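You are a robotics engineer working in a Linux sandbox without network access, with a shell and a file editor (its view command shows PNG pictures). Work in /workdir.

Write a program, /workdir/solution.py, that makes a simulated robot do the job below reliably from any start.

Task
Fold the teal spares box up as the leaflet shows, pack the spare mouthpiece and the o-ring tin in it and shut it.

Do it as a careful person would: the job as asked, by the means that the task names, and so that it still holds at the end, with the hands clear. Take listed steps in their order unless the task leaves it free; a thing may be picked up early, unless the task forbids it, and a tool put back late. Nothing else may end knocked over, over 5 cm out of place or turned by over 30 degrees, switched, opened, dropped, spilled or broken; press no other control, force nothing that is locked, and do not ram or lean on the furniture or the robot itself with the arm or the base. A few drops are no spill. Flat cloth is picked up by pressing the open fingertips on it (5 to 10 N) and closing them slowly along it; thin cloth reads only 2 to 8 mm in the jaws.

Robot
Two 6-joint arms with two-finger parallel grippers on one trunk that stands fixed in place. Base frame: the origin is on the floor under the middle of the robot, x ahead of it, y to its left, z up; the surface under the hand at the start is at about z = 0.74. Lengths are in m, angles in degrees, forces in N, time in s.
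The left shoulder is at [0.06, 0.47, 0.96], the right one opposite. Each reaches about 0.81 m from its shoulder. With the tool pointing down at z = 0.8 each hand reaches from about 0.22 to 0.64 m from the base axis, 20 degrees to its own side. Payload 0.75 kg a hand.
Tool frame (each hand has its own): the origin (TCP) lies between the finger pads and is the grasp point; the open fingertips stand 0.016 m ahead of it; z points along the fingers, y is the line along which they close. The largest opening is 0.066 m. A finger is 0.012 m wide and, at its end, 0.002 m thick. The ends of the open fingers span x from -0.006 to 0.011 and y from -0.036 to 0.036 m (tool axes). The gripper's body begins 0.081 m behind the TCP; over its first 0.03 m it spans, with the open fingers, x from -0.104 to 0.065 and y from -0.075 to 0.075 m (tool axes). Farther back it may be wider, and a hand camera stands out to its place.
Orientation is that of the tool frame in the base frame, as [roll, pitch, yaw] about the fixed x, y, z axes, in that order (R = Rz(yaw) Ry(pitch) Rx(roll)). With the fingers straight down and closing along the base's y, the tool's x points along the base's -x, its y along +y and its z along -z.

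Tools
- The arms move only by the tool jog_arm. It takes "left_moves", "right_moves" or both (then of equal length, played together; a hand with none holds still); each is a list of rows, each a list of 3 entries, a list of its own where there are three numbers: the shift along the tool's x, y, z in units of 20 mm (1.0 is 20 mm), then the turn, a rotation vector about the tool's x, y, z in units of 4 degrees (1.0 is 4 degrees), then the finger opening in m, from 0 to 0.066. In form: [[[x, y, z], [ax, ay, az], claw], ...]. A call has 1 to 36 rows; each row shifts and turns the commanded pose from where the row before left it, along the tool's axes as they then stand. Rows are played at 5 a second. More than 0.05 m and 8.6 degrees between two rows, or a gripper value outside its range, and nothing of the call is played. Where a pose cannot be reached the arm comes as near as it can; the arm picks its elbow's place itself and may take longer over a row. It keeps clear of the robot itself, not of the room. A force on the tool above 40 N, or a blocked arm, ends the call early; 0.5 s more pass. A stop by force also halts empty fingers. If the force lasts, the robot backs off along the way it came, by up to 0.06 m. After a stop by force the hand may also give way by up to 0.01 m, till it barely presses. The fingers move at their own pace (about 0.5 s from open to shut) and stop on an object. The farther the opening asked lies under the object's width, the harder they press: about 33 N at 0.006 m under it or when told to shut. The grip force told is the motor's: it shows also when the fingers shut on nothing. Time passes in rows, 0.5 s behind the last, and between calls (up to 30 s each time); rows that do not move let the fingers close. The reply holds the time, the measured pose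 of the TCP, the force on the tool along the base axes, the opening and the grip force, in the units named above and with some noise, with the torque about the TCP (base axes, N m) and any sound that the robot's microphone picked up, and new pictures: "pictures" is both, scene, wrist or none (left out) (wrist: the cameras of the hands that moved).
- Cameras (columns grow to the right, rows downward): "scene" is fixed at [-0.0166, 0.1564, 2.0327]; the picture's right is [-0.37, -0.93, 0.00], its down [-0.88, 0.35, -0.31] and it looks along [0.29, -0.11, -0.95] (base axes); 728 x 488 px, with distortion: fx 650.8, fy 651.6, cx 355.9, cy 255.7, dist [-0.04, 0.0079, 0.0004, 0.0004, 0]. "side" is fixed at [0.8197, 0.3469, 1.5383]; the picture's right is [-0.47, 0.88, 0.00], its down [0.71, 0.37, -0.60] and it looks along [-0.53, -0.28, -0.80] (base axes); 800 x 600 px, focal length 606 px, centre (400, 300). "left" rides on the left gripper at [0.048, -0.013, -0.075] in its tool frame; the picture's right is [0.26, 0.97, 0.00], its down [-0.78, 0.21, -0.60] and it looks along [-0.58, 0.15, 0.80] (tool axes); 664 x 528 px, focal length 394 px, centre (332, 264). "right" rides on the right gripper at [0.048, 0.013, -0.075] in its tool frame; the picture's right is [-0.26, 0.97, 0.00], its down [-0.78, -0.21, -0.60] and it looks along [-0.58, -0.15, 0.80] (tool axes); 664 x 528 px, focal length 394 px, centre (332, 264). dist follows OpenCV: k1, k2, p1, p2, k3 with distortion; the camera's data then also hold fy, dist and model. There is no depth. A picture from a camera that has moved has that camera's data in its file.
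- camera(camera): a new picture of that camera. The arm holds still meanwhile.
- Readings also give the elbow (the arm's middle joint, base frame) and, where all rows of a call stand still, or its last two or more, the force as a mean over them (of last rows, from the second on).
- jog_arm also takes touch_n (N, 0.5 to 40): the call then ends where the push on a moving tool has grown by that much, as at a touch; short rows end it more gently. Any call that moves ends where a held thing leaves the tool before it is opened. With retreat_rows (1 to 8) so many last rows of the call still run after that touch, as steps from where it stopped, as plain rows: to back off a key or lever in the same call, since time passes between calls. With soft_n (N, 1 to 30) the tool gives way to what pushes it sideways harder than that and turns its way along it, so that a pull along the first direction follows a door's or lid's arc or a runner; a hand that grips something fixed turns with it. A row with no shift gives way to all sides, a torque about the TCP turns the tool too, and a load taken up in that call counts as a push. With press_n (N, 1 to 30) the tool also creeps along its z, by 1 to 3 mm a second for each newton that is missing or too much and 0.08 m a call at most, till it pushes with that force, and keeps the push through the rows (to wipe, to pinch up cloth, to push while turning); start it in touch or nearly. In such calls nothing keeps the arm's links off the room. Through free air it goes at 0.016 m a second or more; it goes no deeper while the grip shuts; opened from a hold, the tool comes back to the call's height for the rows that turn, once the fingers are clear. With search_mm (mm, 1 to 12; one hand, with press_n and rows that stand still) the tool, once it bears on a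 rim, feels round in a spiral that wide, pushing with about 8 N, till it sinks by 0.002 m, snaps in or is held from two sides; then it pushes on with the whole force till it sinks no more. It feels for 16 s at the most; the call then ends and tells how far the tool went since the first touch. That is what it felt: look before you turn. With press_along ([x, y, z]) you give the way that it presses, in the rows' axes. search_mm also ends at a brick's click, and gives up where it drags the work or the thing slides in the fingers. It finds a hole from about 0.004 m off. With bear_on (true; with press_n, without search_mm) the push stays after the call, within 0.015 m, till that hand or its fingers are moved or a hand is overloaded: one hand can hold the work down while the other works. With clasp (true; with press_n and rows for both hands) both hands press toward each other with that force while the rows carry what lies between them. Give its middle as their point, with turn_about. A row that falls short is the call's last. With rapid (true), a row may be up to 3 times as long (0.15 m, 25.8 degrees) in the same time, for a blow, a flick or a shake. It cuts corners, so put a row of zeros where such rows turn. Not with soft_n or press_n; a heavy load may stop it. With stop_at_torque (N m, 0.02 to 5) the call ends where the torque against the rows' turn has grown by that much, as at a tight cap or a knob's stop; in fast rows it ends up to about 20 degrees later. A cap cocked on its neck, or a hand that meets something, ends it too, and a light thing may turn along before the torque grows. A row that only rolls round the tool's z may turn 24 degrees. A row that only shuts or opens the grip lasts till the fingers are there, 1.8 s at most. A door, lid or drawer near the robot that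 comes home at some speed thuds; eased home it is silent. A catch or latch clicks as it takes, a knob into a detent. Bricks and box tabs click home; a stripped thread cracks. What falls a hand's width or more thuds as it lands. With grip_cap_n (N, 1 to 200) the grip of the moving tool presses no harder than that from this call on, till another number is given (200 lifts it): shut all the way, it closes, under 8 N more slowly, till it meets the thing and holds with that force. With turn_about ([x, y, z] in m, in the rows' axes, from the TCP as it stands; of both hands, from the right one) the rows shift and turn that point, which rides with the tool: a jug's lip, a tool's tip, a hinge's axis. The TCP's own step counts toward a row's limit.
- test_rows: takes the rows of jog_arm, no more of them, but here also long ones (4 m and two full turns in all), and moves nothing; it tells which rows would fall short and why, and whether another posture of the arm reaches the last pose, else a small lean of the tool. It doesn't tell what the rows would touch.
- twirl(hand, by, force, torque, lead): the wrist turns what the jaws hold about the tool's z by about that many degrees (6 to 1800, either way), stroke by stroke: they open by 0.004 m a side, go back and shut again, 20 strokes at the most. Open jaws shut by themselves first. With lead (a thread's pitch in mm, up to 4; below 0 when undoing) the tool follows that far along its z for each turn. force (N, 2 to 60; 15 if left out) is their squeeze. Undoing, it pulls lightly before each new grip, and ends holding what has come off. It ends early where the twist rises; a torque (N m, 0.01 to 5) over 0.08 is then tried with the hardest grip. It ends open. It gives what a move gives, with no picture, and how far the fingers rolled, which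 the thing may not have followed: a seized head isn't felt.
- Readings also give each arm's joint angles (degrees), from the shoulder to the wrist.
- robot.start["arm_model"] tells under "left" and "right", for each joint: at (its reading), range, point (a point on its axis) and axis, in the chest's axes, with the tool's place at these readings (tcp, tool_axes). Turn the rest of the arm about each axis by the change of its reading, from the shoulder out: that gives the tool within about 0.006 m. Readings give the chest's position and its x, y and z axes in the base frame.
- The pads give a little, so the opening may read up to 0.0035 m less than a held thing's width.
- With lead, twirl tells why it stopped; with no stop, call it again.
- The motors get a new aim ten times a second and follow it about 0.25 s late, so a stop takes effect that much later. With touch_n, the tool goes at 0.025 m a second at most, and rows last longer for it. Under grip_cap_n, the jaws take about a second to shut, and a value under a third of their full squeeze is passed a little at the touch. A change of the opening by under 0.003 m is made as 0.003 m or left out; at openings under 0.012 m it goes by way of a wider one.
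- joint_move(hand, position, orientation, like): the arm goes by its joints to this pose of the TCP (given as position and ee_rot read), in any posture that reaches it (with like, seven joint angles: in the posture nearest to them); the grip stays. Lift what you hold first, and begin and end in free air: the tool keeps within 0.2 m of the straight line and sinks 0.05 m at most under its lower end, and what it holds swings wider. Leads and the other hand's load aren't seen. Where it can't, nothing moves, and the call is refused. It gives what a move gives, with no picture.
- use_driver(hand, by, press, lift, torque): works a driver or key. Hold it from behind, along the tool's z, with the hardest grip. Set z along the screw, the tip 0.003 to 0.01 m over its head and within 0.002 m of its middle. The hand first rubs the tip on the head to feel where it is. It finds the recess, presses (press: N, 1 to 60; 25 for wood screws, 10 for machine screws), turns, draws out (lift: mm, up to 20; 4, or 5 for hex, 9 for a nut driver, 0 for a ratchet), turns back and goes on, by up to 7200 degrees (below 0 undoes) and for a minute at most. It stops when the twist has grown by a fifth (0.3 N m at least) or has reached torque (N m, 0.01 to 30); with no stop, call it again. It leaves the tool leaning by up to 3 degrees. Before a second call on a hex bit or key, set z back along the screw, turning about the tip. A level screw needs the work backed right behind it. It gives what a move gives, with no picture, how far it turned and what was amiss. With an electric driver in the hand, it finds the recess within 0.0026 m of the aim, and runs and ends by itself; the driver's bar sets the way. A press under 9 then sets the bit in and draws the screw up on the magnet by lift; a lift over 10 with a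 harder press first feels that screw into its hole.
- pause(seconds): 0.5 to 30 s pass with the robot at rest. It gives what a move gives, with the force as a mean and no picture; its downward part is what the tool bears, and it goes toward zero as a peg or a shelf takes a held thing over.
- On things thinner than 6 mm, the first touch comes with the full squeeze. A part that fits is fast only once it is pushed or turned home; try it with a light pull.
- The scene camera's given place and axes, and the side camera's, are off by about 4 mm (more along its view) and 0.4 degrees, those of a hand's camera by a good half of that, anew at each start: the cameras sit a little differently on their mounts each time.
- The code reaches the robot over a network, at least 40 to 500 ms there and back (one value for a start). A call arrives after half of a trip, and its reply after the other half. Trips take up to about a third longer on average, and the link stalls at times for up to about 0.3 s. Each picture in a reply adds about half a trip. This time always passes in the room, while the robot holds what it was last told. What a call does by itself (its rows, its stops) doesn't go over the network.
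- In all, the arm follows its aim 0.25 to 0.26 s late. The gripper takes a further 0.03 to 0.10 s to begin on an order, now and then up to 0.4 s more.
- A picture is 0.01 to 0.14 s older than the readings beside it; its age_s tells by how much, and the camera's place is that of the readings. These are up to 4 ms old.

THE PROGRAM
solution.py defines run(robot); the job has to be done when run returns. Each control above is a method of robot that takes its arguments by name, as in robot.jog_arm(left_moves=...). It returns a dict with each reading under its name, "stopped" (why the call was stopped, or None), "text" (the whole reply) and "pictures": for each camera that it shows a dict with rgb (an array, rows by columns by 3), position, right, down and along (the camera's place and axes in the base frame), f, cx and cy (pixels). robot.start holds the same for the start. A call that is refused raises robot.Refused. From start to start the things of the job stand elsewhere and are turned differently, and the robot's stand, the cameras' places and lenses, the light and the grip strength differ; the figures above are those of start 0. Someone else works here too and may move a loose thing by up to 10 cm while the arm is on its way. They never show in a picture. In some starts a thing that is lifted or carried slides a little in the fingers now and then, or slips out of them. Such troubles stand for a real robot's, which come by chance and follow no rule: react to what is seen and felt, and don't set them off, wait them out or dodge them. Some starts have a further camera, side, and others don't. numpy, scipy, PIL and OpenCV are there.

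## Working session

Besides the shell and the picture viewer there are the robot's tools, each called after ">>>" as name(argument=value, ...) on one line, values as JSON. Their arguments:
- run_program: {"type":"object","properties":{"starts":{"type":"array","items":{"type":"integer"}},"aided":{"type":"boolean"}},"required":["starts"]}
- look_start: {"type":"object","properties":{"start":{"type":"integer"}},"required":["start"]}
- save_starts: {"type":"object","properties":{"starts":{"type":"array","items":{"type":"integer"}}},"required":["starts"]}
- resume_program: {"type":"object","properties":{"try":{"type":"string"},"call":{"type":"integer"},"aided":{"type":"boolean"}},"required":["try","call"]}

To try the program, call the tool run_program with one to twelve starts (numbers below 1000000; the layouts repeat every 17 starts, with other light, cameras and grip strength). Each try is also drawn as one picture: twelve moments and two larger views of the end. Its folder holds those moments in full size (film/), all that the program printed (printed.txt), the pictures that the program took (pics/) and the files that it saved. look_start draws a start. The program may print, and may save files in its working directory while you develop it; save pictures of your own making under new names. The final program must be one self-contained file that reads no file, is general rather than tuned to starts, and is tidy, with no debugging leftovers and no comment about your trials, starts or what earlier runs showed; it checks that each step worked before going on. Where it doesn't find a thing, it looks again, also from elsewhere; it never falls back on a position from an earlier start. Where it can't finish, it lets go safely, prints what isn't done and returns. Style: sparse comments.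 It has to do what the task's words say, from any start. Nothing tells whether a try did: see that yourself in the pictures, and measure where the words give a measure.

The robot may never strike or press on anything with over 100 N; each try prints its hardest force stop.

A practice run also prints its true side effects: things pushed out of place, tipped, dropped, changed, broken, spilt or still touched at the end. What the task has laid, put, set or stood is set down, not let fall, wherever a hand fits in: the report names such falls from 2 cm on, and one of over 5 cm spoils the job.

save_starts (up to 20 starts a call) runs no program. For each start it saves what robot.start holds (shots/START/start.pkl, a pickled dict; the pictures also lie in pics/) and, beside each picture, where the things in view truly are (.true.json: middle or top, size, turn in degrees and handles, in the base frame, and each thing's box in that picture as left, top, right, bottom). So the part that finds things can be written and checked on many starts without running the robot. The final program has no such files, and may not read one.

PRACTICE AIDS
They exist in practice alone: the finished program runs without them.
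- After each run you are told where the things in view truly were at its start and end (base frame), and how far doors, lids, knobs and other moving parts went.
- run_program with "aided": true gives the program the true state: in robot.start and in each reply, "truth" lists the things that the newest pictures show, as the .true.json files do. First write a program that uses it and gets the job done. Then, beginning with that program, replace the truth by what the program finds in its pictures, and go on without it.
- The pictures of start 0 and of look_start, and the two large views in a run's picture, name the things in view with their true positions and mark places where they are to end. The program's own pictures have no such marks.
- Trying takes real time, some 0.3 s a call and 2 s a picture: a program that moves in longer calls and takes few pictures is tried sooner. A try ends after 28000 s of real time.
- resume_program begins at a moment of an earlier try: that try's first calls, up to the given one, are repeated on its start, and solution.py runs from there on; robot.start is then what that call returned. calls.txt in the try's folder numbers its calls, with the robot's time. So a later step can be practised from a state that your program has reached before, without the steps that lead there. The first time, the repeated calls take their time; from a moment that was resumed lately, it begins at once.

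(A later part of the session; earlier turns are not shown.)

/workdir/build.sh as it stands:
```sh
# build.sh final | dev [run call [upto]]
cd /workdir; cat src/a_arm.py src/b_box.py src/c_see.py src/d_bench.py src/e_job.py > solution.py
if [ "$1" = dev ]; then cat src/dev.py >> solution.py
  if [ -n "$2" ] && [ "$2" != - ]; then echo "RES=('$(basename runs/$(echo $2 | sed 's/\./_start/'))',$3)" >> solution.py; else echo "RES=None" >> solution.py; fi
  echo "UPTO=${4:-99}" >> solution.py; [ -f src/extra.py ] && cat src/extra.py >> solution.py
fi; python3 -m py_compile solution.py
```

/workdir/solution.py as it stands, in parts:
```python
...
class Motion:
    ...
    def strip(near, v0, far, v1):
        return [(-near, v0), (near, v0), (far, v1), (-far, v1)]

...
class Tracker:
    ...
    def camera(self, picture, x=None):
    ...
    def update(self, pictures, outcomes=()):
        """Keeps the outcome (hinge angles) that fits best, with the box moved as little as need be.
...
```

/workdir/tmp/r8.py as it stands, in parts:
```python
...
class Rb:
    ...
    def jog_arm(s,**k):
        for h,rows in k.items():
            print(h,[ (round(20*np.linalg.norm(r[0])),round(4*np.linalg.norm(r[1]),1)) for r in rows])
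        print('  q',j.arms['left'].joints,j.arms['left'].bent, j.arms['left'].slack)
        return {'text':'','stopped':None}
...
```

View /workdir/tmp/m75.png

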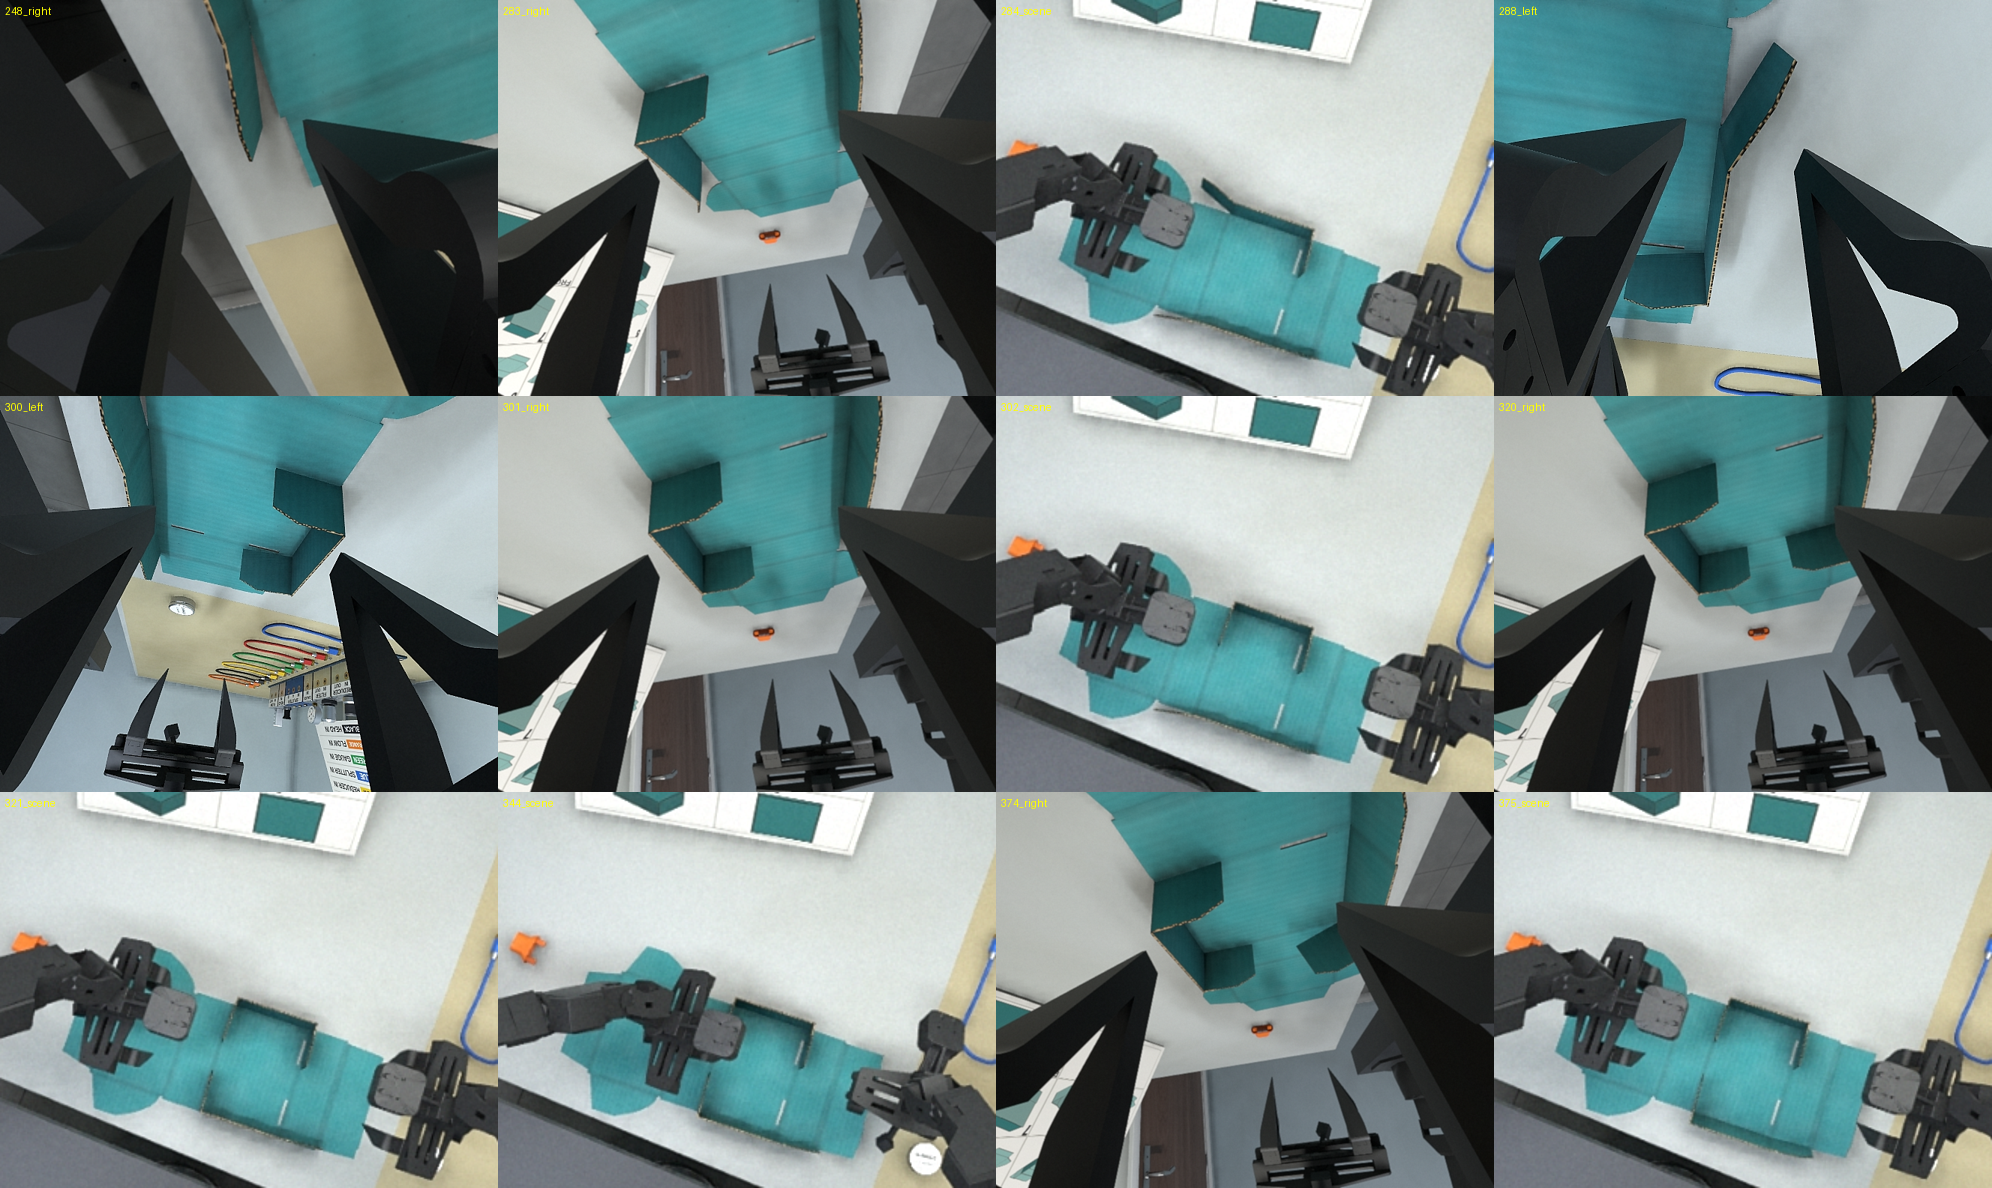

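```bash
cd /workdir && cat > tmp/x_ear.py <<'E'
import numpy as np, cv2
from scipy.spatial.transform import Rotation
np.set_printoptions(precision=1, suppress=True, linewidth=200)
def things(r):
    t=r.get('truth') or []
    if isinstance(t,dict): t=t['things']
    return {x['name'].replace('teal spares box','').strip():x for x in t}
def run(robot):
    def show(tag,r,cams=('scene','side')):
        T={}
        for c in cams: T.update(things(robot.camera(camera=c)))
        print(tag,r.get('stopped'),'L',1000*np.array(r['left_position']),r['left_wrist_force'],'R',1000*np.array(r['right_position']),r['right_ee_rot'],r['right_wrist_force'],r['right_torque'],r['right_opening'])
        print('   ',{k:(v.get('now'),np.round(1000*np.array(v['centre'])).tolist()) for k,v in T.items() if k in('left front ear','left side','front wall','right front ear')},T.get('',{}).get('yaw'),T.get('',{}).get('centre'))
        return T
    r=robot.start
    T=show('start',r,('scene','side','left','right'))
    print(T['left front ear'],T['left side'],T['front wall'],T['inner wall'])
    R=Rotation.from_euler('xyz',r['right_ee_rot'],degrees=True).as_matrix()
    ear=1000*np.array(T['left front ear']['centre']); piv=1000*np.array(T['left front ear']['pivot'])
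    d=(piv-ear)*[1,1,0]; d=31*d/np.linalg.norm(d)
    about=(R.T@d+[3.5,0,0])/1000
    w=R.T@np.array([0,0,5.5/4])
    for k in range(6):
        r=robot.jog_arm(right_moves=[[[0,0,0],w.tolist(),0]]*3,turn_about=about.tolist())
        show('step %d'%k,r,('scene','side','right'))
        if r['stopped']: break
E
cp tmp/x_ear.py solution.py
```

```text
(no output)
```

>>> resume_program(try="081_start75", call=224, aided=true)

```text
start 75: the program ran to its end; ended at 406 s after 20 calls; force stops 1, the hardest at 40 N; side effects: parcel lid is still touched; parcel left front ear is still touched; picture: runs/082_start75/film.png
truly, at the start (base frame, m): teal spares box middle [0.384, 0.059, 0.741], turned -34.0 degrees; spare mouthpiece middle [0.39, 0.362, 0.749], turned -5.0 degrees; teal spares box inside top [0.385, 0.06, 0.742], turned -34.0 degrees; o-ring tin middle [0.389, -0.169, 0.748], turned -80.0 degrees; teal spares box inner wall middle [0.304, -0.062, 0.741], turned to -0.0 degrees (shut 90.0, open 0.0); teal spares box wall top middle [0.32, -0.038, 0.741], turned to -0.0 degrees (shut 90.0, open 0.0); teal spares box front wall middle [0.336, -0.014, 0.741], turned to -0.0 degrees (shut 90.0, open 0.0); teal spares box left lid wing middle [0.398, 0.257, 0.741], turned to 0.0 degrees (shut 90.0, open 0.0); teal spares box left front ear middle [0.246, 0.046, 0.741], turned to -0.0 degrees (shut 90.0, open 0.0); teal spares box right front ear middle [0.426, -0.073, 0.741], turned to -0.0 degrees (shut 90.0, open 0.0); teal spares box left back ear middle [0.342, 0.19, 0.741], turned to 0.0 degrees (shut 90.0, open 0.0); teal spares box lid middle [0.478, 0.2, 0.741], turned to -0.0 degrees (shut 90.0, open 0.0); teal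 spares box lid flap middle [0.521, 0.266, 0.741], turned to -0.0 degrees (shut 90.0, open 0.0); teal spares box left side middle [0.294, 0.118, 0.741], turned to -0.0 degrees (shut 90.0, open 0.0); teal spares box back wall middle [0.432, 0.131, 0.741], turned to -0.0 degrees (shut 90.0, open 0.0); teal spares box right side middle [0.474, -0.001, 0.741], turned to -0.0 degrees (shut 90.0, open 0.0)
truly, at the end (base frame, m): teal spares box middle [0.349, -0.012, 0.741], turned 5.0 degrees; spare mouthpiece middle [0.39, 0.362, 0.749], turned -5.0 degrees; teal spares box inside top [0.348, -0.01, 0.742], turned 5.0 degrees; o-ring tin middle [0.324, -0.277, 0.748], turned -79.0 degrees; teal spares box left front ear middle [0.294, -0.095, 0.769], turned to 43.2 degrees (shut 90.0, open 0.0); teal spares box lid middle [0.333, 0.157, 0.741], turned to 0.0 degrees (shut 90.0, open 0.0); teal spares box back wall middle [0.341, 0.075, 0.741], turned to 0.2 degrees (shut 90.0, open 0.0); teal spares box front wall middle [0.356, -0.098, 0.742], turned to 0.8 degrees (shut 90.0, open 0.0); teal spares box wall top middle [0.359, -0.127, 0.742], turned to 0.5 degrees (shut 90.0, open 0.0); teal spares box left side middle [0.267, -0.019, 0.768], turned to 87.8 degrees (shut 90.0, open 0.0); teal spares box inner wall middle [0.362, -0.156, 0.743], turned to -0.0 degrees (shut 90.0, open 0.0); teal spares box right lid wing middle [0.43, 0.169, 0.741], turned to 0.8 degrees (shut 90.0, open 0.0); teal spares box right back ear middle [0.427, 0.082, 0.767], turned to -7.2 degrees (shut 90.0, open 0.0); teal spares box lid flap middle [0.326, 0.236, 0.741], turned to 0.5 degrees (shut 90.0, open 0.0); teal spares box left lid wing middle [0.236, 0.152, 0.741], turned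 to 0.7 degrees (shut 90.0, open 0.0); teal spares box left back ear middle [0.254, 0.066, 0.767], turned to -11.3 degrees (shut 90.0, open 0.0)
truly, parts that move: teal spares box inner wall turns from 90 (shut) to 0 (open) degrees: -0 at the start, -0 to -0 on the way, -0 at the end; teal spares box wall top turns from 90 (shut) to 0 (open) degrees: -0 at the start, -0 to 0.5 on the way, 0.5 at the end; teal spares box front wall turns from 90 (shut) to 0 (open) degrees: -0 at the start, -0.1 to 1.9 on the way, 0.8 at the end; teal spares box left lid wing turns from 90 (shut) to 0 (open) degrees: 0 at the start, 0 to 0.7 on the way, 0.7 at the end; teal spares box left front ear turns from 90 (shut) to 0 (open) degrees: -0 at the start, -27.7 to 43.6 on the way, 43.2 at the end; teal spares box right front ear turns from 90 (shut) to 0 (open) degrees: -0 at the start, -21.5 to 148.1 on the way, 87.8 at the end; teal spares box left back ear turns from 90 (shut) to 0 (open) degrees: 0 at the start, -27.7 to 0.2 on the way, -11.3 at the end; teal spares box lid turns from 90 (shut) to 0 (open) degrees: -0 at the start, -0.1 to 4.3 on the way, 0 at the end
3.5] R [ 260.  -105.6  789.9] [-179.6, -0.3, 86.3] [1.3, 0.6, 1.9] [-0.01, -0.24, -0.13] 0.0008
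    {'left front ear': (-6.6, [261.0, -100.0, 767.0]), 'left side': (87.9, [261.0, -14.0, 770.0]), 'front wall': (1.8, [346.0, -97.0, 741.0])} 2.0 [0.343, -0.01, 0.743]
{'name': 'teal spares box left front ear', 'centre': [0.261, -0.1, 0.767], 'handles': [[0.26, -0.123, 0.755]], 'moves': 'turns', 'axis': [-0.04, -0.03, 1.0], 'pivot': [0.263, -0.071, 0.769], 'now': -6.6, 'shut_open': [90.0, 0.0]} {'name': 'teal spares box left side', 'centre': [0.261, -0.014, 0.77], 'moves': 'turns', 'axis': [-0.03, 1.0, 0.03], 'pivot': [0.262, -0.013, 0.743], 'now': 87.9, 'shut_open': [90.0, 0.0]} {'name': 'teal spares box front wall', 'centre': [0.346, -0.097, 0.741], 'moves': 'turns', 'axis': [-1.0, -0.03, 0.0], 'pivot': [0.345, -0.07, 0.741], 'now': 1.8, 'shut_open': [90.0, 0.0]} {'name': 'teal spares box inner wall', 'centre': [0.348, -0.155, 0.741], 'handles': [[0.349, -0.174, 0.741]], 'moves': 'turns', 'axis': [-1.0, -0.03, 0.0], 'pivot': [0.347, -0.129, 0.741], 'now': -0.0, 'shut_open': [90.0, 0.0]}
step 0 None L [336.6 129.7 761.2] [2.3, -4.4, 22.0] R [ 264.1 -105.9  790.1] [-179.1, -0.4, 101.5] [-2.3, 0.8, 0.9] [-0.14, -0.1, -0.6] 0.0032
    {'left front ear': (-1.9, [263.0, -100.0, 767.0]), 'left side': (90.1, [262.0, -14.0, 770.0]), 'front wall': (1.9, [345.0, -97.0, 741.0])} 2.0 [0.343, -0.011, 0.743]
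step 1 None L [336.6 129.9 761.1] [0.1, 1.3, 23.6] R [ 271.9 -105.6  790.4] [-178.2, -0.4, 116.8] [-3.1, -5.3, 4.9] [0.0, 0.0, -0.97] 0.0068
    {'left front ear': (-2.0, [270.0, -102.0, 767.0]), 'left side': (93.0, [266.0, -15.0, 769.0]), 'front wall': (1.9, [350.0, -97.0, 741.0])} 3.0 [0.346, -0.01, 0.742]
step 2 None L [336.8 130.8 760.8] [-0.8, 2.2, 27.0] R [ 290.9 -108.2  790.8] [-178.0, -0.7, 129.7] [-1.3, -7.4, 6.5] [-0.11, -0.09, -2.04] 0.01
    {'left front ear': (-2.0, [288.0, -105.0, 767.0]), 'left side': (92.7, [278.0, -20.0, 769.0]), 'front wall': (1.8, [368.0, -95.0, 741.0])} 8.0 [0.357, -0.009, 0.742]
step 3 stopped in row 3 (left hand): the force on the tool passed its limit at 40 N (the readings are from after the stop); the commanded pose is now the measured one L [334.5 128.9 761.3] [-0.1, -0.1, 1.7] R [295.9 -98.2 791.9] [-178.9, -0.9, 139.2] [1.1, 3.8, 1.6] [0.29, 0.13, 0.07] 0.0008
    {'left front ear': (43.3, [294.0, -95.0, 769.0]), 'front wall': (0.8, [356.0, -98.0, 742.0]), 'left side': (87.8, [267.0, -19.0, 768.0])} 5.0 [0.349, -0.012, 0.741]
```

```bash
cd /workdir && sh build.sh final && cmp solution.py old/solution_081.py; ls -t runs | head -3
```

```text
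082_start75
081_start76
081_start83
```

```bash
cd /workdir && cat > tmp/x_ear.py <<'E'
import numpy as np, cv2
from scipy.spatial.transform import Rotation
np.set_printoptions(precision=1, suppress=True, linewidth=200)
def things(r):
    t=r.get('truth') or []
    if isinstance(t,dict): t=t['things']
    return {x['name'].replace('teal spares box','').strip():x for x in t}
def run(robot):
    out=open('log.txt','w')
    def show(tag,r,cams=('scene','side')):
        T={}
        for c in cams: T.update(things(robot.camera(camera=c)))
        g=lambda k:T.get(k,{}).get('now')
        print(tag,r.get('stopped'),'L',r['left_wrist_force'],'R',1000*np.array(r['right_position']),r['right_ee_rot'],r['right_wrist_force'],r['right_torque'],r['right_opening'],
          'ear',g('left front ear'),'side',g('left side'),T.get('left side',{}).get('axis'),'FW',g('front wall'),'BW',g('back wall'),'lid',g('lid'),T.get('',{}).get('centre'),file=out,flush=True)
        return T
    r=robot.start
    T=show('start',r)
    R=Rotation.from_euler('xyz',r['right_ee_rot'],degrees=True).as_matrix()
    still=lambda g:[[[0,0,0],[0,0,0],g]]*3
    show('open',robot.jog_arm(right_moves=still(0.042)))
    T=show('shut',robot.jog_arm(right_moves=still(0.0)))
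    for k in range(4):
        show('lift %d'%k,robot.jog_arm(right_moves=[[[0,0,-0.1],[0,0,0],0]]+still(0)))
    ear=1000*np.array(T['left front ear']['centre']); piv=1000*np.array(T['left front ear']['pivot'])
    d=(piv-ear)*[1,1,0]; d=31*d/np.linalg.norm(d)
    about=(R.T@d+[3.5,0,0])/1000
    w=R.T@np.array([0,0,5.5/4])
    for k in range(3):
        r=robot.jog_arm(right_moves=[[[0,0,0],w.tolist(),0]]*3,turn_about=about.tolist())
        show('step %d'%k,r)
        if r['stopped']: break
E
cp tmp/x_ear.py solution.py
```

```text
(no output)
```

>>> resume_program(try="081_start75", call=224, aided=true)

```text
start 75: the program ran to its end; ended at 414 s after 29 calls; force stops 0; side effects: parcel lid is still touched; parcel left front ear is still touched; picture: runs/083_start75/film.png
truly, at the start (base frame, m): teal spares box middle [0.384, 0.059, 0.741], turned -34.0 degrees; spare mouthpiece middle [0.39, 0.362, 0.749], turned -5.0 degrees; teal spares box inside top [0.385, 0.06, 0.742], turned -34.0 degrees; o-ring tin middle [0.389, -0.169, 0.748], turned -80.0 degrees; teal spares box inner wall middle [0.304, -0.062, 0.741], turned to -0.0 degrees (shut 90.0, open 0.0); teal spares box wall top middle [0.32, -0.038, 0.741], turned to -0.0 degrees (shut 90.0, open 0.0); teal spares box front wall middle [0.336, -0.014, 0.741], turned to -0.0 degrees (shut 90.0, open 0.0); teal spares box left lid wing middle [0.398, 0.257, 0.741], turned to 0.0 degrees (shut 90.0, open 0.0); teal spares box left front ear middle [0.246, 0.046, 0.741], turned to -0.0 degrees (shut 90.0, open 0.0); teal spares box right front ear middle [0.426, -0.073, 0.741], turned to -0.0 degrees (shut 90.0, open 0.0); teal spares box left back ear middle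 [0.342, 0.19, 0.741], turned to 0.0 degrees (shut 90.0, open 0.0); teal spares box lid middle [0.478, 0.2, 0.741], turned to -0.0 degrees (shut 90.0, open 0.0); teal spares box lid flap middle [0.521, 0.266, 0.741], turned to -0.0 degrees (shut 90.0, open 0.0); teal spares box left side middle [0.294, 0.118, 0.741], turned to -0.0 degrees (shut 90.0, open 0.0); teal spares box back wall middle [0.432, 0.131, 0.741], turned to -0.0 degrees (shut 90.0, open 0.0); teal spares box right side middle [0.474, -0.001, 0.741], turned to -0.0 degrees (shut 90.0, open 0.0)
truly, at the end (base frame, m): teal spares box middle [0.341, -0.01, 0.749], turned 1.0 degrees; spare mouthpiece middle [0.39, 0.362, 0.749], turned -5.0 degrees; teal spares box inside top [0.341, -0.009, 0.75], turned 1.0 degrees; o-ring tin middle [0.324, -0.277, 0.748], turned -79.0 degrees; teal spares box left front ear middle [0.281, -0.091, 0.777], turned to 41.9 degrees (shut 90.0, open 0.0); teal spares box lid middle [0.337, 0.159, 0.741], turned to 7.7 degrees (shut 90.0, open 0.0); teal spares box back wall middle [0.339, 0.076, 0.745], turned to -7.2 degrees (shut 90.0, open 0.0); teal spares box front wall middle [0.343, -0.097, 0.75], turned to 0.7 degrees (shut 90.0, open 0.0); teal spares box wall top middle [0.344, -0.127, 0.75], turned to 0.5 degrees (shut 90.0, open 0.0); teal spares box left side middle [0.259, -0.012, 0.776], turned to 88.7 degrees (shut 90.0, open 0.0); teal spares box inner wall middle [0.344, -0.155, 0.751], turned to -0.0 degrees (shut 90.0, open 0.0); teal spares box right lid wing middle [0.435, 0.164, 0.741], turned to 0.5 degrees (shut 90.0, open 0.0); teal spares box right back ear middle [0.425, 0.077, 0.774], turned to -7.2 degrees (shut 90.0, open 0.0); teal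 spares box left lid wing middle [0.24, 0.16, 0.741], turned to 0.3 degrees (shut 90.0, open 0.0); teal spares box lid flap middle [0.335, 0.237, 0.741], turned to 0.0 degrees (shut 90.0, open 0.0); teal spares box left back ear middle [0.252, 0.073, 0.775], turned to -11.3 degrees (shut 90.0, open 0.0)
truly, parts that move: teal spares box inner wall turns from 90 (shut) to 0 (open) degrees: -0 at the start, -0 to -0 on the way, -0 at the end; teal spares box wall top turns from 90 (shut) to 0 (open) degrees: -0 at the start, -0 to 0.5 on the way, 0.5 at the end; teal spares box front wall turns from 90 (shut) to 0 (open) degrees: -0 at the start, -0 to 1.8 on the way, 0.7 at the end; teal spares box left lid wing turns from 90 (shut) to 0 (open) degrees: 0 at the start, 0 to 0.3 on the way, 0.3 at the end; teal spares box left front ear turns from 90 (shut) to 0 (open) degrees: -0 at the start, -9.7 to 41.9 on the way, 41.9 at the end; teal spares box right front ear turns from 90 (shut) to 0 (open) degrees: -0 at the start, -0 to -0 on the way, -0 at the end; teal spares box left back ear turns from 90 (shut) to 0 (open) degrees: 0 at the start, -11.3 to 0 on the way, -11.3 at the end; teal spares box lid turns from 90 (shut) to 0 (open) degrees: -0 at the start, -0 to 9.2 on the way, 7.7 at the end
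```

```bash
cd /workdir && sh build.sh final && cmp solution.py old/solution_081.py; cat runs/083_start75/log.txt
```

```text
start None L [2.0, -2.4, 23.5] R [ 260.  -105.6  789.9] [-179.6, -0.3, 86.3] [1.3, 0.6, 1.9] [-0.01, -0.24, -0.13] 0.0008 ear -6.6 side 87.8 [-0.03, 1.0, 0.03] FW 1.8 BW -5.8 lid 4.0 [0.343, -0.01, 0.743]
open None L [2.4, -2.3, 22.9] R [ 257.6 -106.4  789. ] [-179.4, 0.0, 86.5] [0.2, 0.3, 0.9] [-0.05, 0.0, 0.02] 0.042 ear -9.7 side 87.9 [-0.03, 1.0, 0.0] FW 0.7 BW -0.8 lid 0.6 [0.343, -0.011, 0.741]
shut None L [2.1, -2.4, 22.5] R [ 258.7 -106.9  788.8] [-179.4, -0.1, 86.4] [2.4, -0.2, 3.9] [-0.04, -0.05, -0.06] 0.0008 ear -5.6 side 89.1 [-0.02, 1.0, 0.01] FW 0.7 BW -2.1 lid 1.5 [0.342, -0.011, 0.742]
lift 0 None L [0.9, -2.1, 22.8] R [ 258.7 -106.9  788.8] [-179.4, -0.1, 86.4] [3.0, 3.7, 0.9] [-0.01, -0.12, -0.03] 0.0008 ear -5.6 side 89.1 [-0.02, 1.0, 0.01] FW 0.7 BW -2.1 lid 1.5 [0.342, -0.011, 0.742]
lift 1 None L [1.4, -1.5, 23.5] R [ 258.6 -106.9  788.9] [-179.4, -0.1, 86.4] [3.3, 4.5, -2.4] [0.04, -0.15, -0.02] 0.0008 ear -5.7 side 89.1 [-0.02, 1.0, 0.01] FW 0.7 BW -2.2 lid 1.6 [0.341, -0.011, 0.742]
lift 2 None L [1.4, -2.0, 23.9] R [ 258.3 -106.9  789.1] [-179.4, 0.0, 86.3] [3.2, 5.3, -3.4] [0.13, -0.2, -0.02] 0.0008 ear -5.9 side 88.9 [-0.02, 1.0, 0.01] FW 0.7 BW -2.3 lid 1.8 [0.341, -0.011, 0.742]
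lift 3 None L [1.6, -1.2, 23.6] R [ 258.4 -106.7  791.5] [-179.4, -0.1, 86.3] [5.0, 5.8, -3.7] [0.08, -0.22, -0.07] 0.0008 ear -5.9 side 88.8 [-0.02, 1.0, 0.01] FW 0.7 BW -4.5 lid 4.0 [0.341, -0.011, 0.744]
step 0 None L [1.9, -1.2, 23.8] R [ 267.6 -105.3  798.2] [-179.4, -0.1, 102.0] [2.0, 2.0, -2.8] [-0.17, -0.25, -0.26] 0.0008 ear 9.7 side 88.8 [-0.02, 1.0, 0.0] FW 0.7 BW -9.2 lid 9.2 [0.341, -0.01, 0.75]
step 1 None L [2.3, -2.0, 23.4] R [ 276.8 -101.7  798.6] [-179.7, -0.2, 118.6] [3.1, 1.9, -1.5] [-0.05, -0.23, -0.3] 0.0008 ear 25.8 side 88.6 [-0.02, 1.0, -0.01] FW 0.7 BW -8.4 lid 8.7 [0.341, -0.01, 0.749]
step 2 None L [1.1, -2.4, 23.7] R [285.  -96.2 798.2] [-179.6, -0.5, 134.8] [1.9, 2.5, -0.6] [-0.07, -0.18, -0.35] 0.0008 ear 41.9 side 88.7 [-0.02, 1.0, -0.01] FW 0.7 BW -7.2 lid 7.7 [0.341, -0.01, 0.749]
```

```bash
cd /workdir && for r in runs/080* runs/079* runs/073*; do [ -f $r/log.txt ] && awk -v r=$r '/^MARK/{m=$0} /FORCE|STOP/{print r, m, "|", $0}' $r/log.txt; done | cut -c6-190 | head -70
```

```text
080_start61 MARK fold a side wall 117 |    #123 FORCE move [ 4.1  5.4 26.2] [0.8 0.9 1.7]
080_start61 MARK fold a side wall 117 |    #124 FORCE move [ 4.2  4.8 26.6] [-2.  -1.4  2.5]
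080_start61 MARK fold an ear 250 |    #259 FORCE act2 [0.2 0.6 3.9] [-1.8 -2.1 26.9]
080_start61 MARK fold an ear 250 |    #260 FORCE move [-0.6  2.7  0.7] [-1.3 -2.2 28.1]
080_start61 MARK fold an ear 250 |    #261 FORCE act2 [-0.1  2.3  1. ] [-0.3 -3.4 28.1]
080_start61 MARK fold an ear 250 |    #262 FORCE move [ 2.3 -2.9  0.9] [-1.4 -2.9 26.9]
080_start61 MARK fold an ear 250 |    #263 FORCE act2 [ 0.2 -0.4 -1.1] [-2.1 -2.3 26.9]
080_start62 MARK STEP 5 411 |    #427 STOP stopped in row 8 (left hand): the held thing left the tool; the commanded pose is now the 
080_start65 MARK slide the blank into reach 297 |    #317 FORCE move [ 1.7 -1.5 21.5] [ 3.1  2.4 28.2]
080_start66 MARK lift a side wall 131 |    #137 FORCE move [ 2.9  5.9 28.6] [1.  0.7 1.5]
080_start66 MARK lift the front wall 293 |    #313 FORCE move [ 1.4 -1.8 21.9] [ 1.4  3.1 27. ]
080_start66 MARK lift the front wall 293 |    #314 FORCE move [ 1.  -1.3 21.8] [ 3.1  4.9 29.8]
080_start66 MARK STEP 6 457 |    #470 STOP stopped in row 5 (right hand): the held thing left the tool; the commanded pose is now the
080_start67 MARK lift the front wall 278 |    #298 FORCE move [ 3.1 -3.4 19.4] [ 4.5  8.4 27.8]
080_start69 MARK fold a side wall 117 |    #123 FORCE move [ 2.8  8.1 26.8] [1.  0.3 1.7]
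080_start69 MARK fold a side wall 117 |    #124 FORCE move [ 1.7  7.1 27.1] [-1.4 -0.7  2.6]
080_start69 MARK fold a side wall 117 |    #128 FORCE move [ 3.1  7.9 26.7] [ 2.9  1.8 -1.4]
080_start70 MARK lift the front wall 292 |    #313 FORCE move [ 2.6 -3.3 20.6] [ 1.5  4.5 26.6]
080_start71 MARK STEP 3 249 |    #260 FORCE move [-1.3  9.2 26.5] [ -2.  -13.2   3.4]
080_start71 MARK lift the front wall 271 |    #292 FORCE move [ 0.8 -0.4 22.1] [ 0.6  1.1 29. ]
080_start71 MARK lift the front wall 271 |    #293 FORCE move [ 1.  -1.1 22.1] [ 3.   2.7 31.4]
080_start71 MARK lift the front wall 271 |    #309 FORCE move [ 1.5 -1.8 -1.2] [ 1.   0.4 31.9]
073_start31 MARK slide the blank into reach 277 |    #296 FORCE move [ 3.3 -3.2 22.1] [ 1.7  1.9 28.6]
073_start31 MARK slide the blank into reach 277 |    #297 FORCE move [ 2.4 -3.2 21.6] [ 1.7  2.  30.7]
073_start31 MARK slide the blank into reach 277 |    #298 FORCE move [ 1.9 -4.2 21.2] [ 2.   2.7 33.2]
073_start31 MARK slide the blank into reach 277 |    #314 FORCE move [ 2.2 -1.4 -0.7] [ 2.1  2.3 34.7]
073_start33 MARK fold an ear 238 |    #247 STOP stopped in row 1 (right hand): the force on the tool passed its limit at 40 N (the reading
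073_start33 MARK lift the front wall 335 |    #355 FORCE move [ 2.  -1.3 20.5] [ 1.9  4.  29.7]
073_start54 MARK fold an ear 189 |    #199 FORCE move [-1.9  1.5 27.1] [-1.7 -3.2  0.5]
073_start54 MARK fold an ear 189 |    #200 FORCE act2 [-1.6  2.7 28.1] [-0.3 -3.7  0.7]
073_start54 MARK fold an ear 189 |    #202 FORCE act2 [-1.3  1.5 27.2] [ 1.3  2.6 -1. ]
073_start54 MARK fold an ear 207 |    #214 FORCE move [1.2 0.  1.5] [-0.2 -3.5 30. ]
073_start54 MARK fold an ear 207 |    #215 FORCE act2 [-0.1 -0.5  5. ] [-1.4 -2.5 29.3]
073_start54 MARK fold an ear 207 |    #216 FORCE move [-4.4  4.4  0.4] [-1.9 -3.  31.3]
073_start54 MARK fold an ear 207 |    #217 FORCE act2 [-4.3  4.1  1.1] [-1.8 -3.5 30.1]
073_start54 MARK fold an ear 207 |    #218 FORCE move [ 1.4 -2.6  0.6] [-1.1 -4.  30.2]
073_start54 MARK fold an ear 207 |    #219 FORCE act2 [ 2.  -2.4 -1.1] [-1.1 -3.7 31.3]
073_start54 MARK lift the front wall 310 |    #322 FORCE move [-2.6  5.4 27.7] [ 4.7  0.6 -5.3]
073_start54 MARK lift the front wall 310 |    #323 STOP stopped in row 12 (right hand): the force on the tool passed its limit at 42 N (the readin
073_start58 MARK fold a side wall 130 |    #137 FORCE move [ 2.5  5.  27.2] [-1.9 -1.5  2.1]
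073_start58 MARK lift the front wall 277 |    #297 FORCE move [ 2.  -2.  22.1] [ 1.3  1.5 30.5]
073_start58 MARK lift the front wall 277 |    #298 FORCE move [ 1.4 -3.1 21.9] [ 1.4  2.5 34.1]
073_start58 MARK lift the front wall 277 |    #299 FORCE move [-0.5  3.2 27.1] [-2.1  0.1 -3. ]
073_start59 MARK lift the front wall 278 |    #297 FORCE move [ 0.8 -0.8 22.8] [ 2.8  1.7 28.5]
```

```bash
cd /workdir && cat tmp/replay.py; cat tmp/reg.py; cat tmp/ed.py; grep -h retries runs/080*/printed.txt runs/079*/printed.txt | cut -c1-250
```

```text
# replay.py run call [draw]: refits a look offline; draws the edges for the true shape (or each outcome)
import sys,os,pickle,glob,json,numpy as np
os.chdir('/workdir/tmp')
for n in('a_arm','b_box','c_see','d_bench','e_job','dev'): exec(compile(open('/workdir/src/%s.py'%n).read(),n,'exec'))
class R_:
    def __init__(s,st): s.start=st
_job=Job(R_(pickle.load(open('/workdir/shots/0/start.pkl','rb'))))
def load_pic(run,n):
    f=PICS[run][n]; d=json.load(open(f[:-4]+'.json')); d['rgb']=cv2.imread(f)[:,:,::-1]; p=Picture(f[:-4].split('_')[-1],d); p.bgr=cv2.imread(f); return p
PICS={}
def looks(run):
    run=glob.glob('/workdir/runs/%s'%(run.replace('.','_start') if '.' in run else run+'_*'))[0]
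    cams=[int(l.split()[0].strip('#:')) for l in open(run+'/calls.txt') if 'camera' in l and l.split()[0].strip('#:').isdigit()]
    fs=[f for f in sorted(glob.glob(run+'/pics/*.png')) if not os.path.basename(f).startswith('000')]
    PICS[run]=dict(zip(cams[-len(fs):],fs))
    return run,{l.get('last',l['first']+len(l['hands'])):l for l in pickle.load(open(run+'/looks.pkl','rb'))}
def setup(run,l):
    thaw(_job,copy.deepcopy(l['state'])); return _job.box,[load_pic(run,l['first']+i) for i in range(len(l['hands'])+('last' not in l))]
def draw(box,p,zoom=1):
    im=p.bgr.copy(); cam=box.camera(p); o,lo,px,nm,inner,sc=box.edges(p,cam,box.x[:SHAPE]); miss,found,vis=p.box_edges(px,nm,inner,np.maximum(3,1.2*sc)); miss=miss/np.maximum(1,sc/2)
    if p.name=='scene':
        c=p.project(cam,np.r_[box.x[:2]+[0,40],760]); M=np.array([[2.4,0,332-2.4*c[0]],[0,2.4,264-2.4*c[1]]]); im=cv2.warpAffine(im,M,(664,528),flags=cv2.INTER_CUBIC); px=(px-.5)@M[:,:2].T+M[:,2]+.5
    for q,i,f,v,m in zip(px,inner>0,found,vis,miss): cv2.circle(im,(int(q[0]),int(q[1])),1,((0,255,255) if i else (0,255,0)) if f and abs(m)<1.5 else ((255,0,255) if i else (0,0,255)) if v else (255,0,0),-1)
    return im
if __name__=='__main__':
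    run,L=looks(sys.argv[1]); rows=[]
    for k in sys.argv[2:]:
        l=L[int(k)]; box,pics=setup(run,l); box.counts=[]; box.update(pics,l['outcomes']); print(k,box.counts,box.x[:SHAPE]-l['true'])
        box.x[3:SHAPE]=l['true'][3:]; rows+=[draw(box,p) for p in pics]
    rows+=[rows[0]*0]*(len(rows)%2); cv2.imwrite('/workdir/tmp/a.png',np.vstack([np.hstack(rows[i:i+2]) for i in range(0,len(rows),2)]))
# reg.py run.start ... : refits every 3rd look, prints totals
import sys
sys.argv,args=sys.argv[:1],sys.argv[1:]
exec(open('/workdir/tmp/replay.py').read().split("if __name__")[0])
for r in args:
    run,L=looks(r); A=D=0; errs=[]; bad=[]; worst=(0,0)
    for k in list(L)[1::3]:
        l=L[k]
        try: box,pics=setup(run,l)
        except KeyError: continue
        box.counts=[]; ok=box.update(pics,l['outcomes']); e=box.x[:SHAPE]-l['true']
        a,d=max((tuple(map(int,c.split('/'))) for c in box.counts),key=lambda c:c[0]-c[1]); A+=a; D+=d; errs.append(abs(e)); worst=max(worst,(round(d/(a+1),2),k))
        if not ok: bad.append(k)
    errs=np.array(errs); print(r,len(errs),'agree',A,'dis',D,'worst',worst,'fail',bad,'err',errs[:,:3].mean(0).round(2).tolist(),'hinge %.2f max %.0f'%(errs[:,3:].mean(),errs[:,3:].max()),flush=True)
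def sub(f,a,b,n=1):
    s=open(f).read(); assert s.count(a)>=1,(f,a); assert n==0 or s.count(a)==n,(f,a,s.count(a)); open(f,'w').write(s.replace(a,b))
def between(f,a,b,new):
    s=open(f).read(); i=s.index(a); j=s.index(b,i) if b else len(s); open(f,'w').write(s[:i]+new+s[j:])
A,B,C,D,E=['/workdir/src/%s.py'%n for n in('a_arm','b_box','c_see','d_bench','e_job')]; DEV='/workdir/src/dev.py'
retries: ['latch the front wall x2'] calls 456 pics 119 real 1570s cpu 65s 13:20:29
retries: ['slide the blank into reach x4', 'latch the front wall x2'] calls 497 pics 130 real 1722s cpu 78s 13:20:27
retries: ['fold a side wall x2', 'slide the blank into reach x2', 'latch the front wall x2', 'pack the mouthpiece x2'] calls 505 pics 134 real 1630s cpu 70s 13:19:53
retries: ['latch the front wall x2', 'raise the back wall x2'] calls 478 pics 123 real 1715s cpu 71s 13:19:53
retries: ['slide the blank into reach x3', 'latch the front wall x2'] calls 482 pics 126 real 1684s cpu 68s 13:19:21
retries: ['set the mouthpiece aside x2', 'slide the blank into reach x2', 'latch the front wall x2', 'raise the back wall x2'] calls 524 pics 136 real 1695s cpu 69s 13:19:54
retries: ['slide the blank into reach x4', 'latch the front wall x2', 'pack the tin x2'] calls 538 pics 139 real 1751s cpu 72s 13:19:20
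retries: ['slide the blank into reach x2', 'fold a side wall x2', 'latch the front wall x2'] calls 484 pics 126 real 1709s cpu 64s 13:19:20
retries: ['slide the blank into reach x2', 'latch the front wall x2'] calls 490 pics 127 real 1599s cpu 55s 13:19:55
retries: ['latch the front wall x2'] calls 458 pics 119 real 1708s cpu 59s 13:20:28
retries: ['lift a side wall x2', 'fold a side wall x2', 'slide the blank into reach x2', 'latch the front wall x2'] calls 499 pics 129 real 1605s cpu 67s 13:20:28
retries: ['slide the blank into reach x2', 'latch the front wall x2', 'pack the mouthpiece x2'] calls 504 pics 130 real 1689s cpu 66s 13:19:21
retries: ['slide the blank into reach x2', 'set the mouthpiece aside x2', 'latch the front wall x2'] calls 389 pics 35 real 168s cpu 7s 13:13:50
```

```bash
cd /workdir && for n in 72 74 80 81; do echo $n; cat runs/081_start$n/printed.txt; done; for n in 62 65 66 71; do echo == $n; grep -B6 -A6 -E 'FAILED (pack|set the)' runs/080_start$n/log.txt | cut -c1-170; done
```

```text
72
pack the mouthpiece: the mouthpiece slipped from the fingers
The box is folded, packed and shut.
74
pack the mouthpiece: the mouthpiece was missed
The box is folded, packed and shut.
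80
set the mouthpiece aside: the mouthpiece was missed
The box is folded, packed and shut.
81
pack the mouthpiece: the mouthpiece was missed
The box is folded, packed and shut.
== 62
MARK STEP 5 411
#415 put_in lr [352 -11 -1.8] e(-2.8 0.7 -0.0) IW87(+3) n3 426/104
#418 spot mouthpiece left [389.3 328.1  78. ] e[-1.7  2.1 -2. ] 
#420 spot mouthpiece left [389.7 328.3  78. ] e[-1.3  2.3 -2. ] 
   #427 TEXT heard: thud
   #427 STOP stopped in row 8 (left hand): the held thing left the tool; the commanded pose is now the 
#428 FAILED pack the mouthpiece the mouthpiece slipped from the fingers
   #438 JOINT_MOVE left [-0.1  0.8  0.  -1.1 -0.5  1.   0.3]
   #439 JOINT_MOVE right [-0.1  0.3  0.  -0.   0.3  0.2 -0.5]
#442 > lrs [352 -11 -1.8] e(-2.2 0.4 -0.0) IW87(+3) B-89 n1 578/93
#446 put_in lr [352 -11 -1.8] e(-2.7 0.6 -0.0) IW87(+3) n1 424/81
#449 spot mouthpiece right [298.3  -6.7 174. ] e[-6.7  2.3 -1. ] 
#451 > rs [352 -11 -1.8] e(-1.5 0.0 0.2) IW87(+3) n1 381/11
== 65
#23 survey r [396 -89 8.6] e(1.5 7.0 0.0) n1 58/6
#25 survey r [396 -89 8.6] e(1.5 6.9 0.0) n1 166/1
MARK STEP 0 27
#28 spot mouthpiece scene None  MISSED [0.394, 0.241, 0.749]
#31 spot mouthpiece left [393.2 249.1  90. ] e[-0.8  8.1 -2. ] 
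#33 spot mouthpiece left [393.6 249.6  90. ] e[-0.4  8.6 -2. ] 
#36 FAILED set the mouthpiece aside the mouthpiece was missed
#48 > lrs [396 -89 8.6] e(1.7 6.2 0.2) n1 576/4
#51 spot mouthpiece left [458.  209.8  82. ] e[-1.   7.8  0. ] 
#53 spot mouthpiece left [458.9 209.7  82. ] e[-0.1  7.7  0. ] 
#66 spot mouthpiece left [387.6 328.1  82. ] e[-0.4  7.1  0. ] 
#68 > ls [396 -89 8.6] e(1.5 5.7 0.2) n1 465/4
MARK set the mouthpiece aside 68
== 66
MARK pack the mouthpiece 456
MARK STEP 6 457
#461 put_in lr [348 -10 -0.7] e(-1.0 -0.4 0.0) FL57(+1) n1 413/63
#464 spot tin right [ 471. -264.    0.] e[1. 1. 0.] 
#466 spot tin right [ 467. -261.    0.] e[-3.  4.  0.] 
   #470 STOP stopped in row 5 (right hand): the held thing left the tool; the commanded pose is now the
#471 FAILED pack the tin the tin slipped from the fingers
   #480 JOINT_MOVE left [ 0.2 -0.1  0.   0.5 -0.2 -0.4  0.3]
   #481 JOINT_MOVE right [ 0.2 -0.   0.  -0.  -0.1 -0.2  0. ]
#484 > lrs [348 -10 -0.7] e(-1.1 -0.8 -0.0) n1 571/66
#488 put_in lr [348 -10 -0.7] e(-1.2 -0.6 -0.0) B+87 n1 413/57
#491 spot tin right None  MISSED [0.481, -0.267, 0.748]
#496 spot tin scene [ 481. -268.    0.] e[ 0. -1.  0.] 
== 71
#409 > lrs [350 -4 -0.5] e(-2.4 -5.5 -0.5) WT93(-3) IW86(+4) BW27 B-89(-2) n3 544/130
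MARK slide the box into reach 409
MARK STEP 5 409
#413 put_in lr [350 -4 -0.5] e(-2.6 -4.8 -0.5) WT93(-3) IW86(+4) B-87 n3 411/118
#416 spot mouthpiece left [391.2 329.2  86. ] e[ 1.2 -2.8 -1. ] 
#418 spot mouthpiece left [391.9 329.   86. ] e[ 1.9 -3.  -1. ] 
#421 FAILED pack the mouthpiece the mouthpiece was missed
#433 > lrs [350 -4 -0.5] e(-2.3 -5.4 -0.5) WT93(-3) IW86(+4) B-89(-2) n3 556/117
#437 put_in lr [350 -4 -0.5] e(-2.5 -5.3 -0.5) WT93(-3) IW86(+4) B-89(-2) n3 390/109
#440 spot mouthpiece left [377.9 242.5  90. ] e[-0.1  4.5  1. ] 
#442 spot mouthpiece left [378.  234.4  90. ] e[ 0.  -3.6  1. ] 
#455 spot mouthpiece left [316.7  -6.6 178. ] e[-4.3 -5.6 -1. ] 
#457 > ls [350 -4 -0.4] e(-2.0 -4.5 -0.4) WT93(-3) IW86(+4) BW23(+2) LID20(-2) n3 193/45
```

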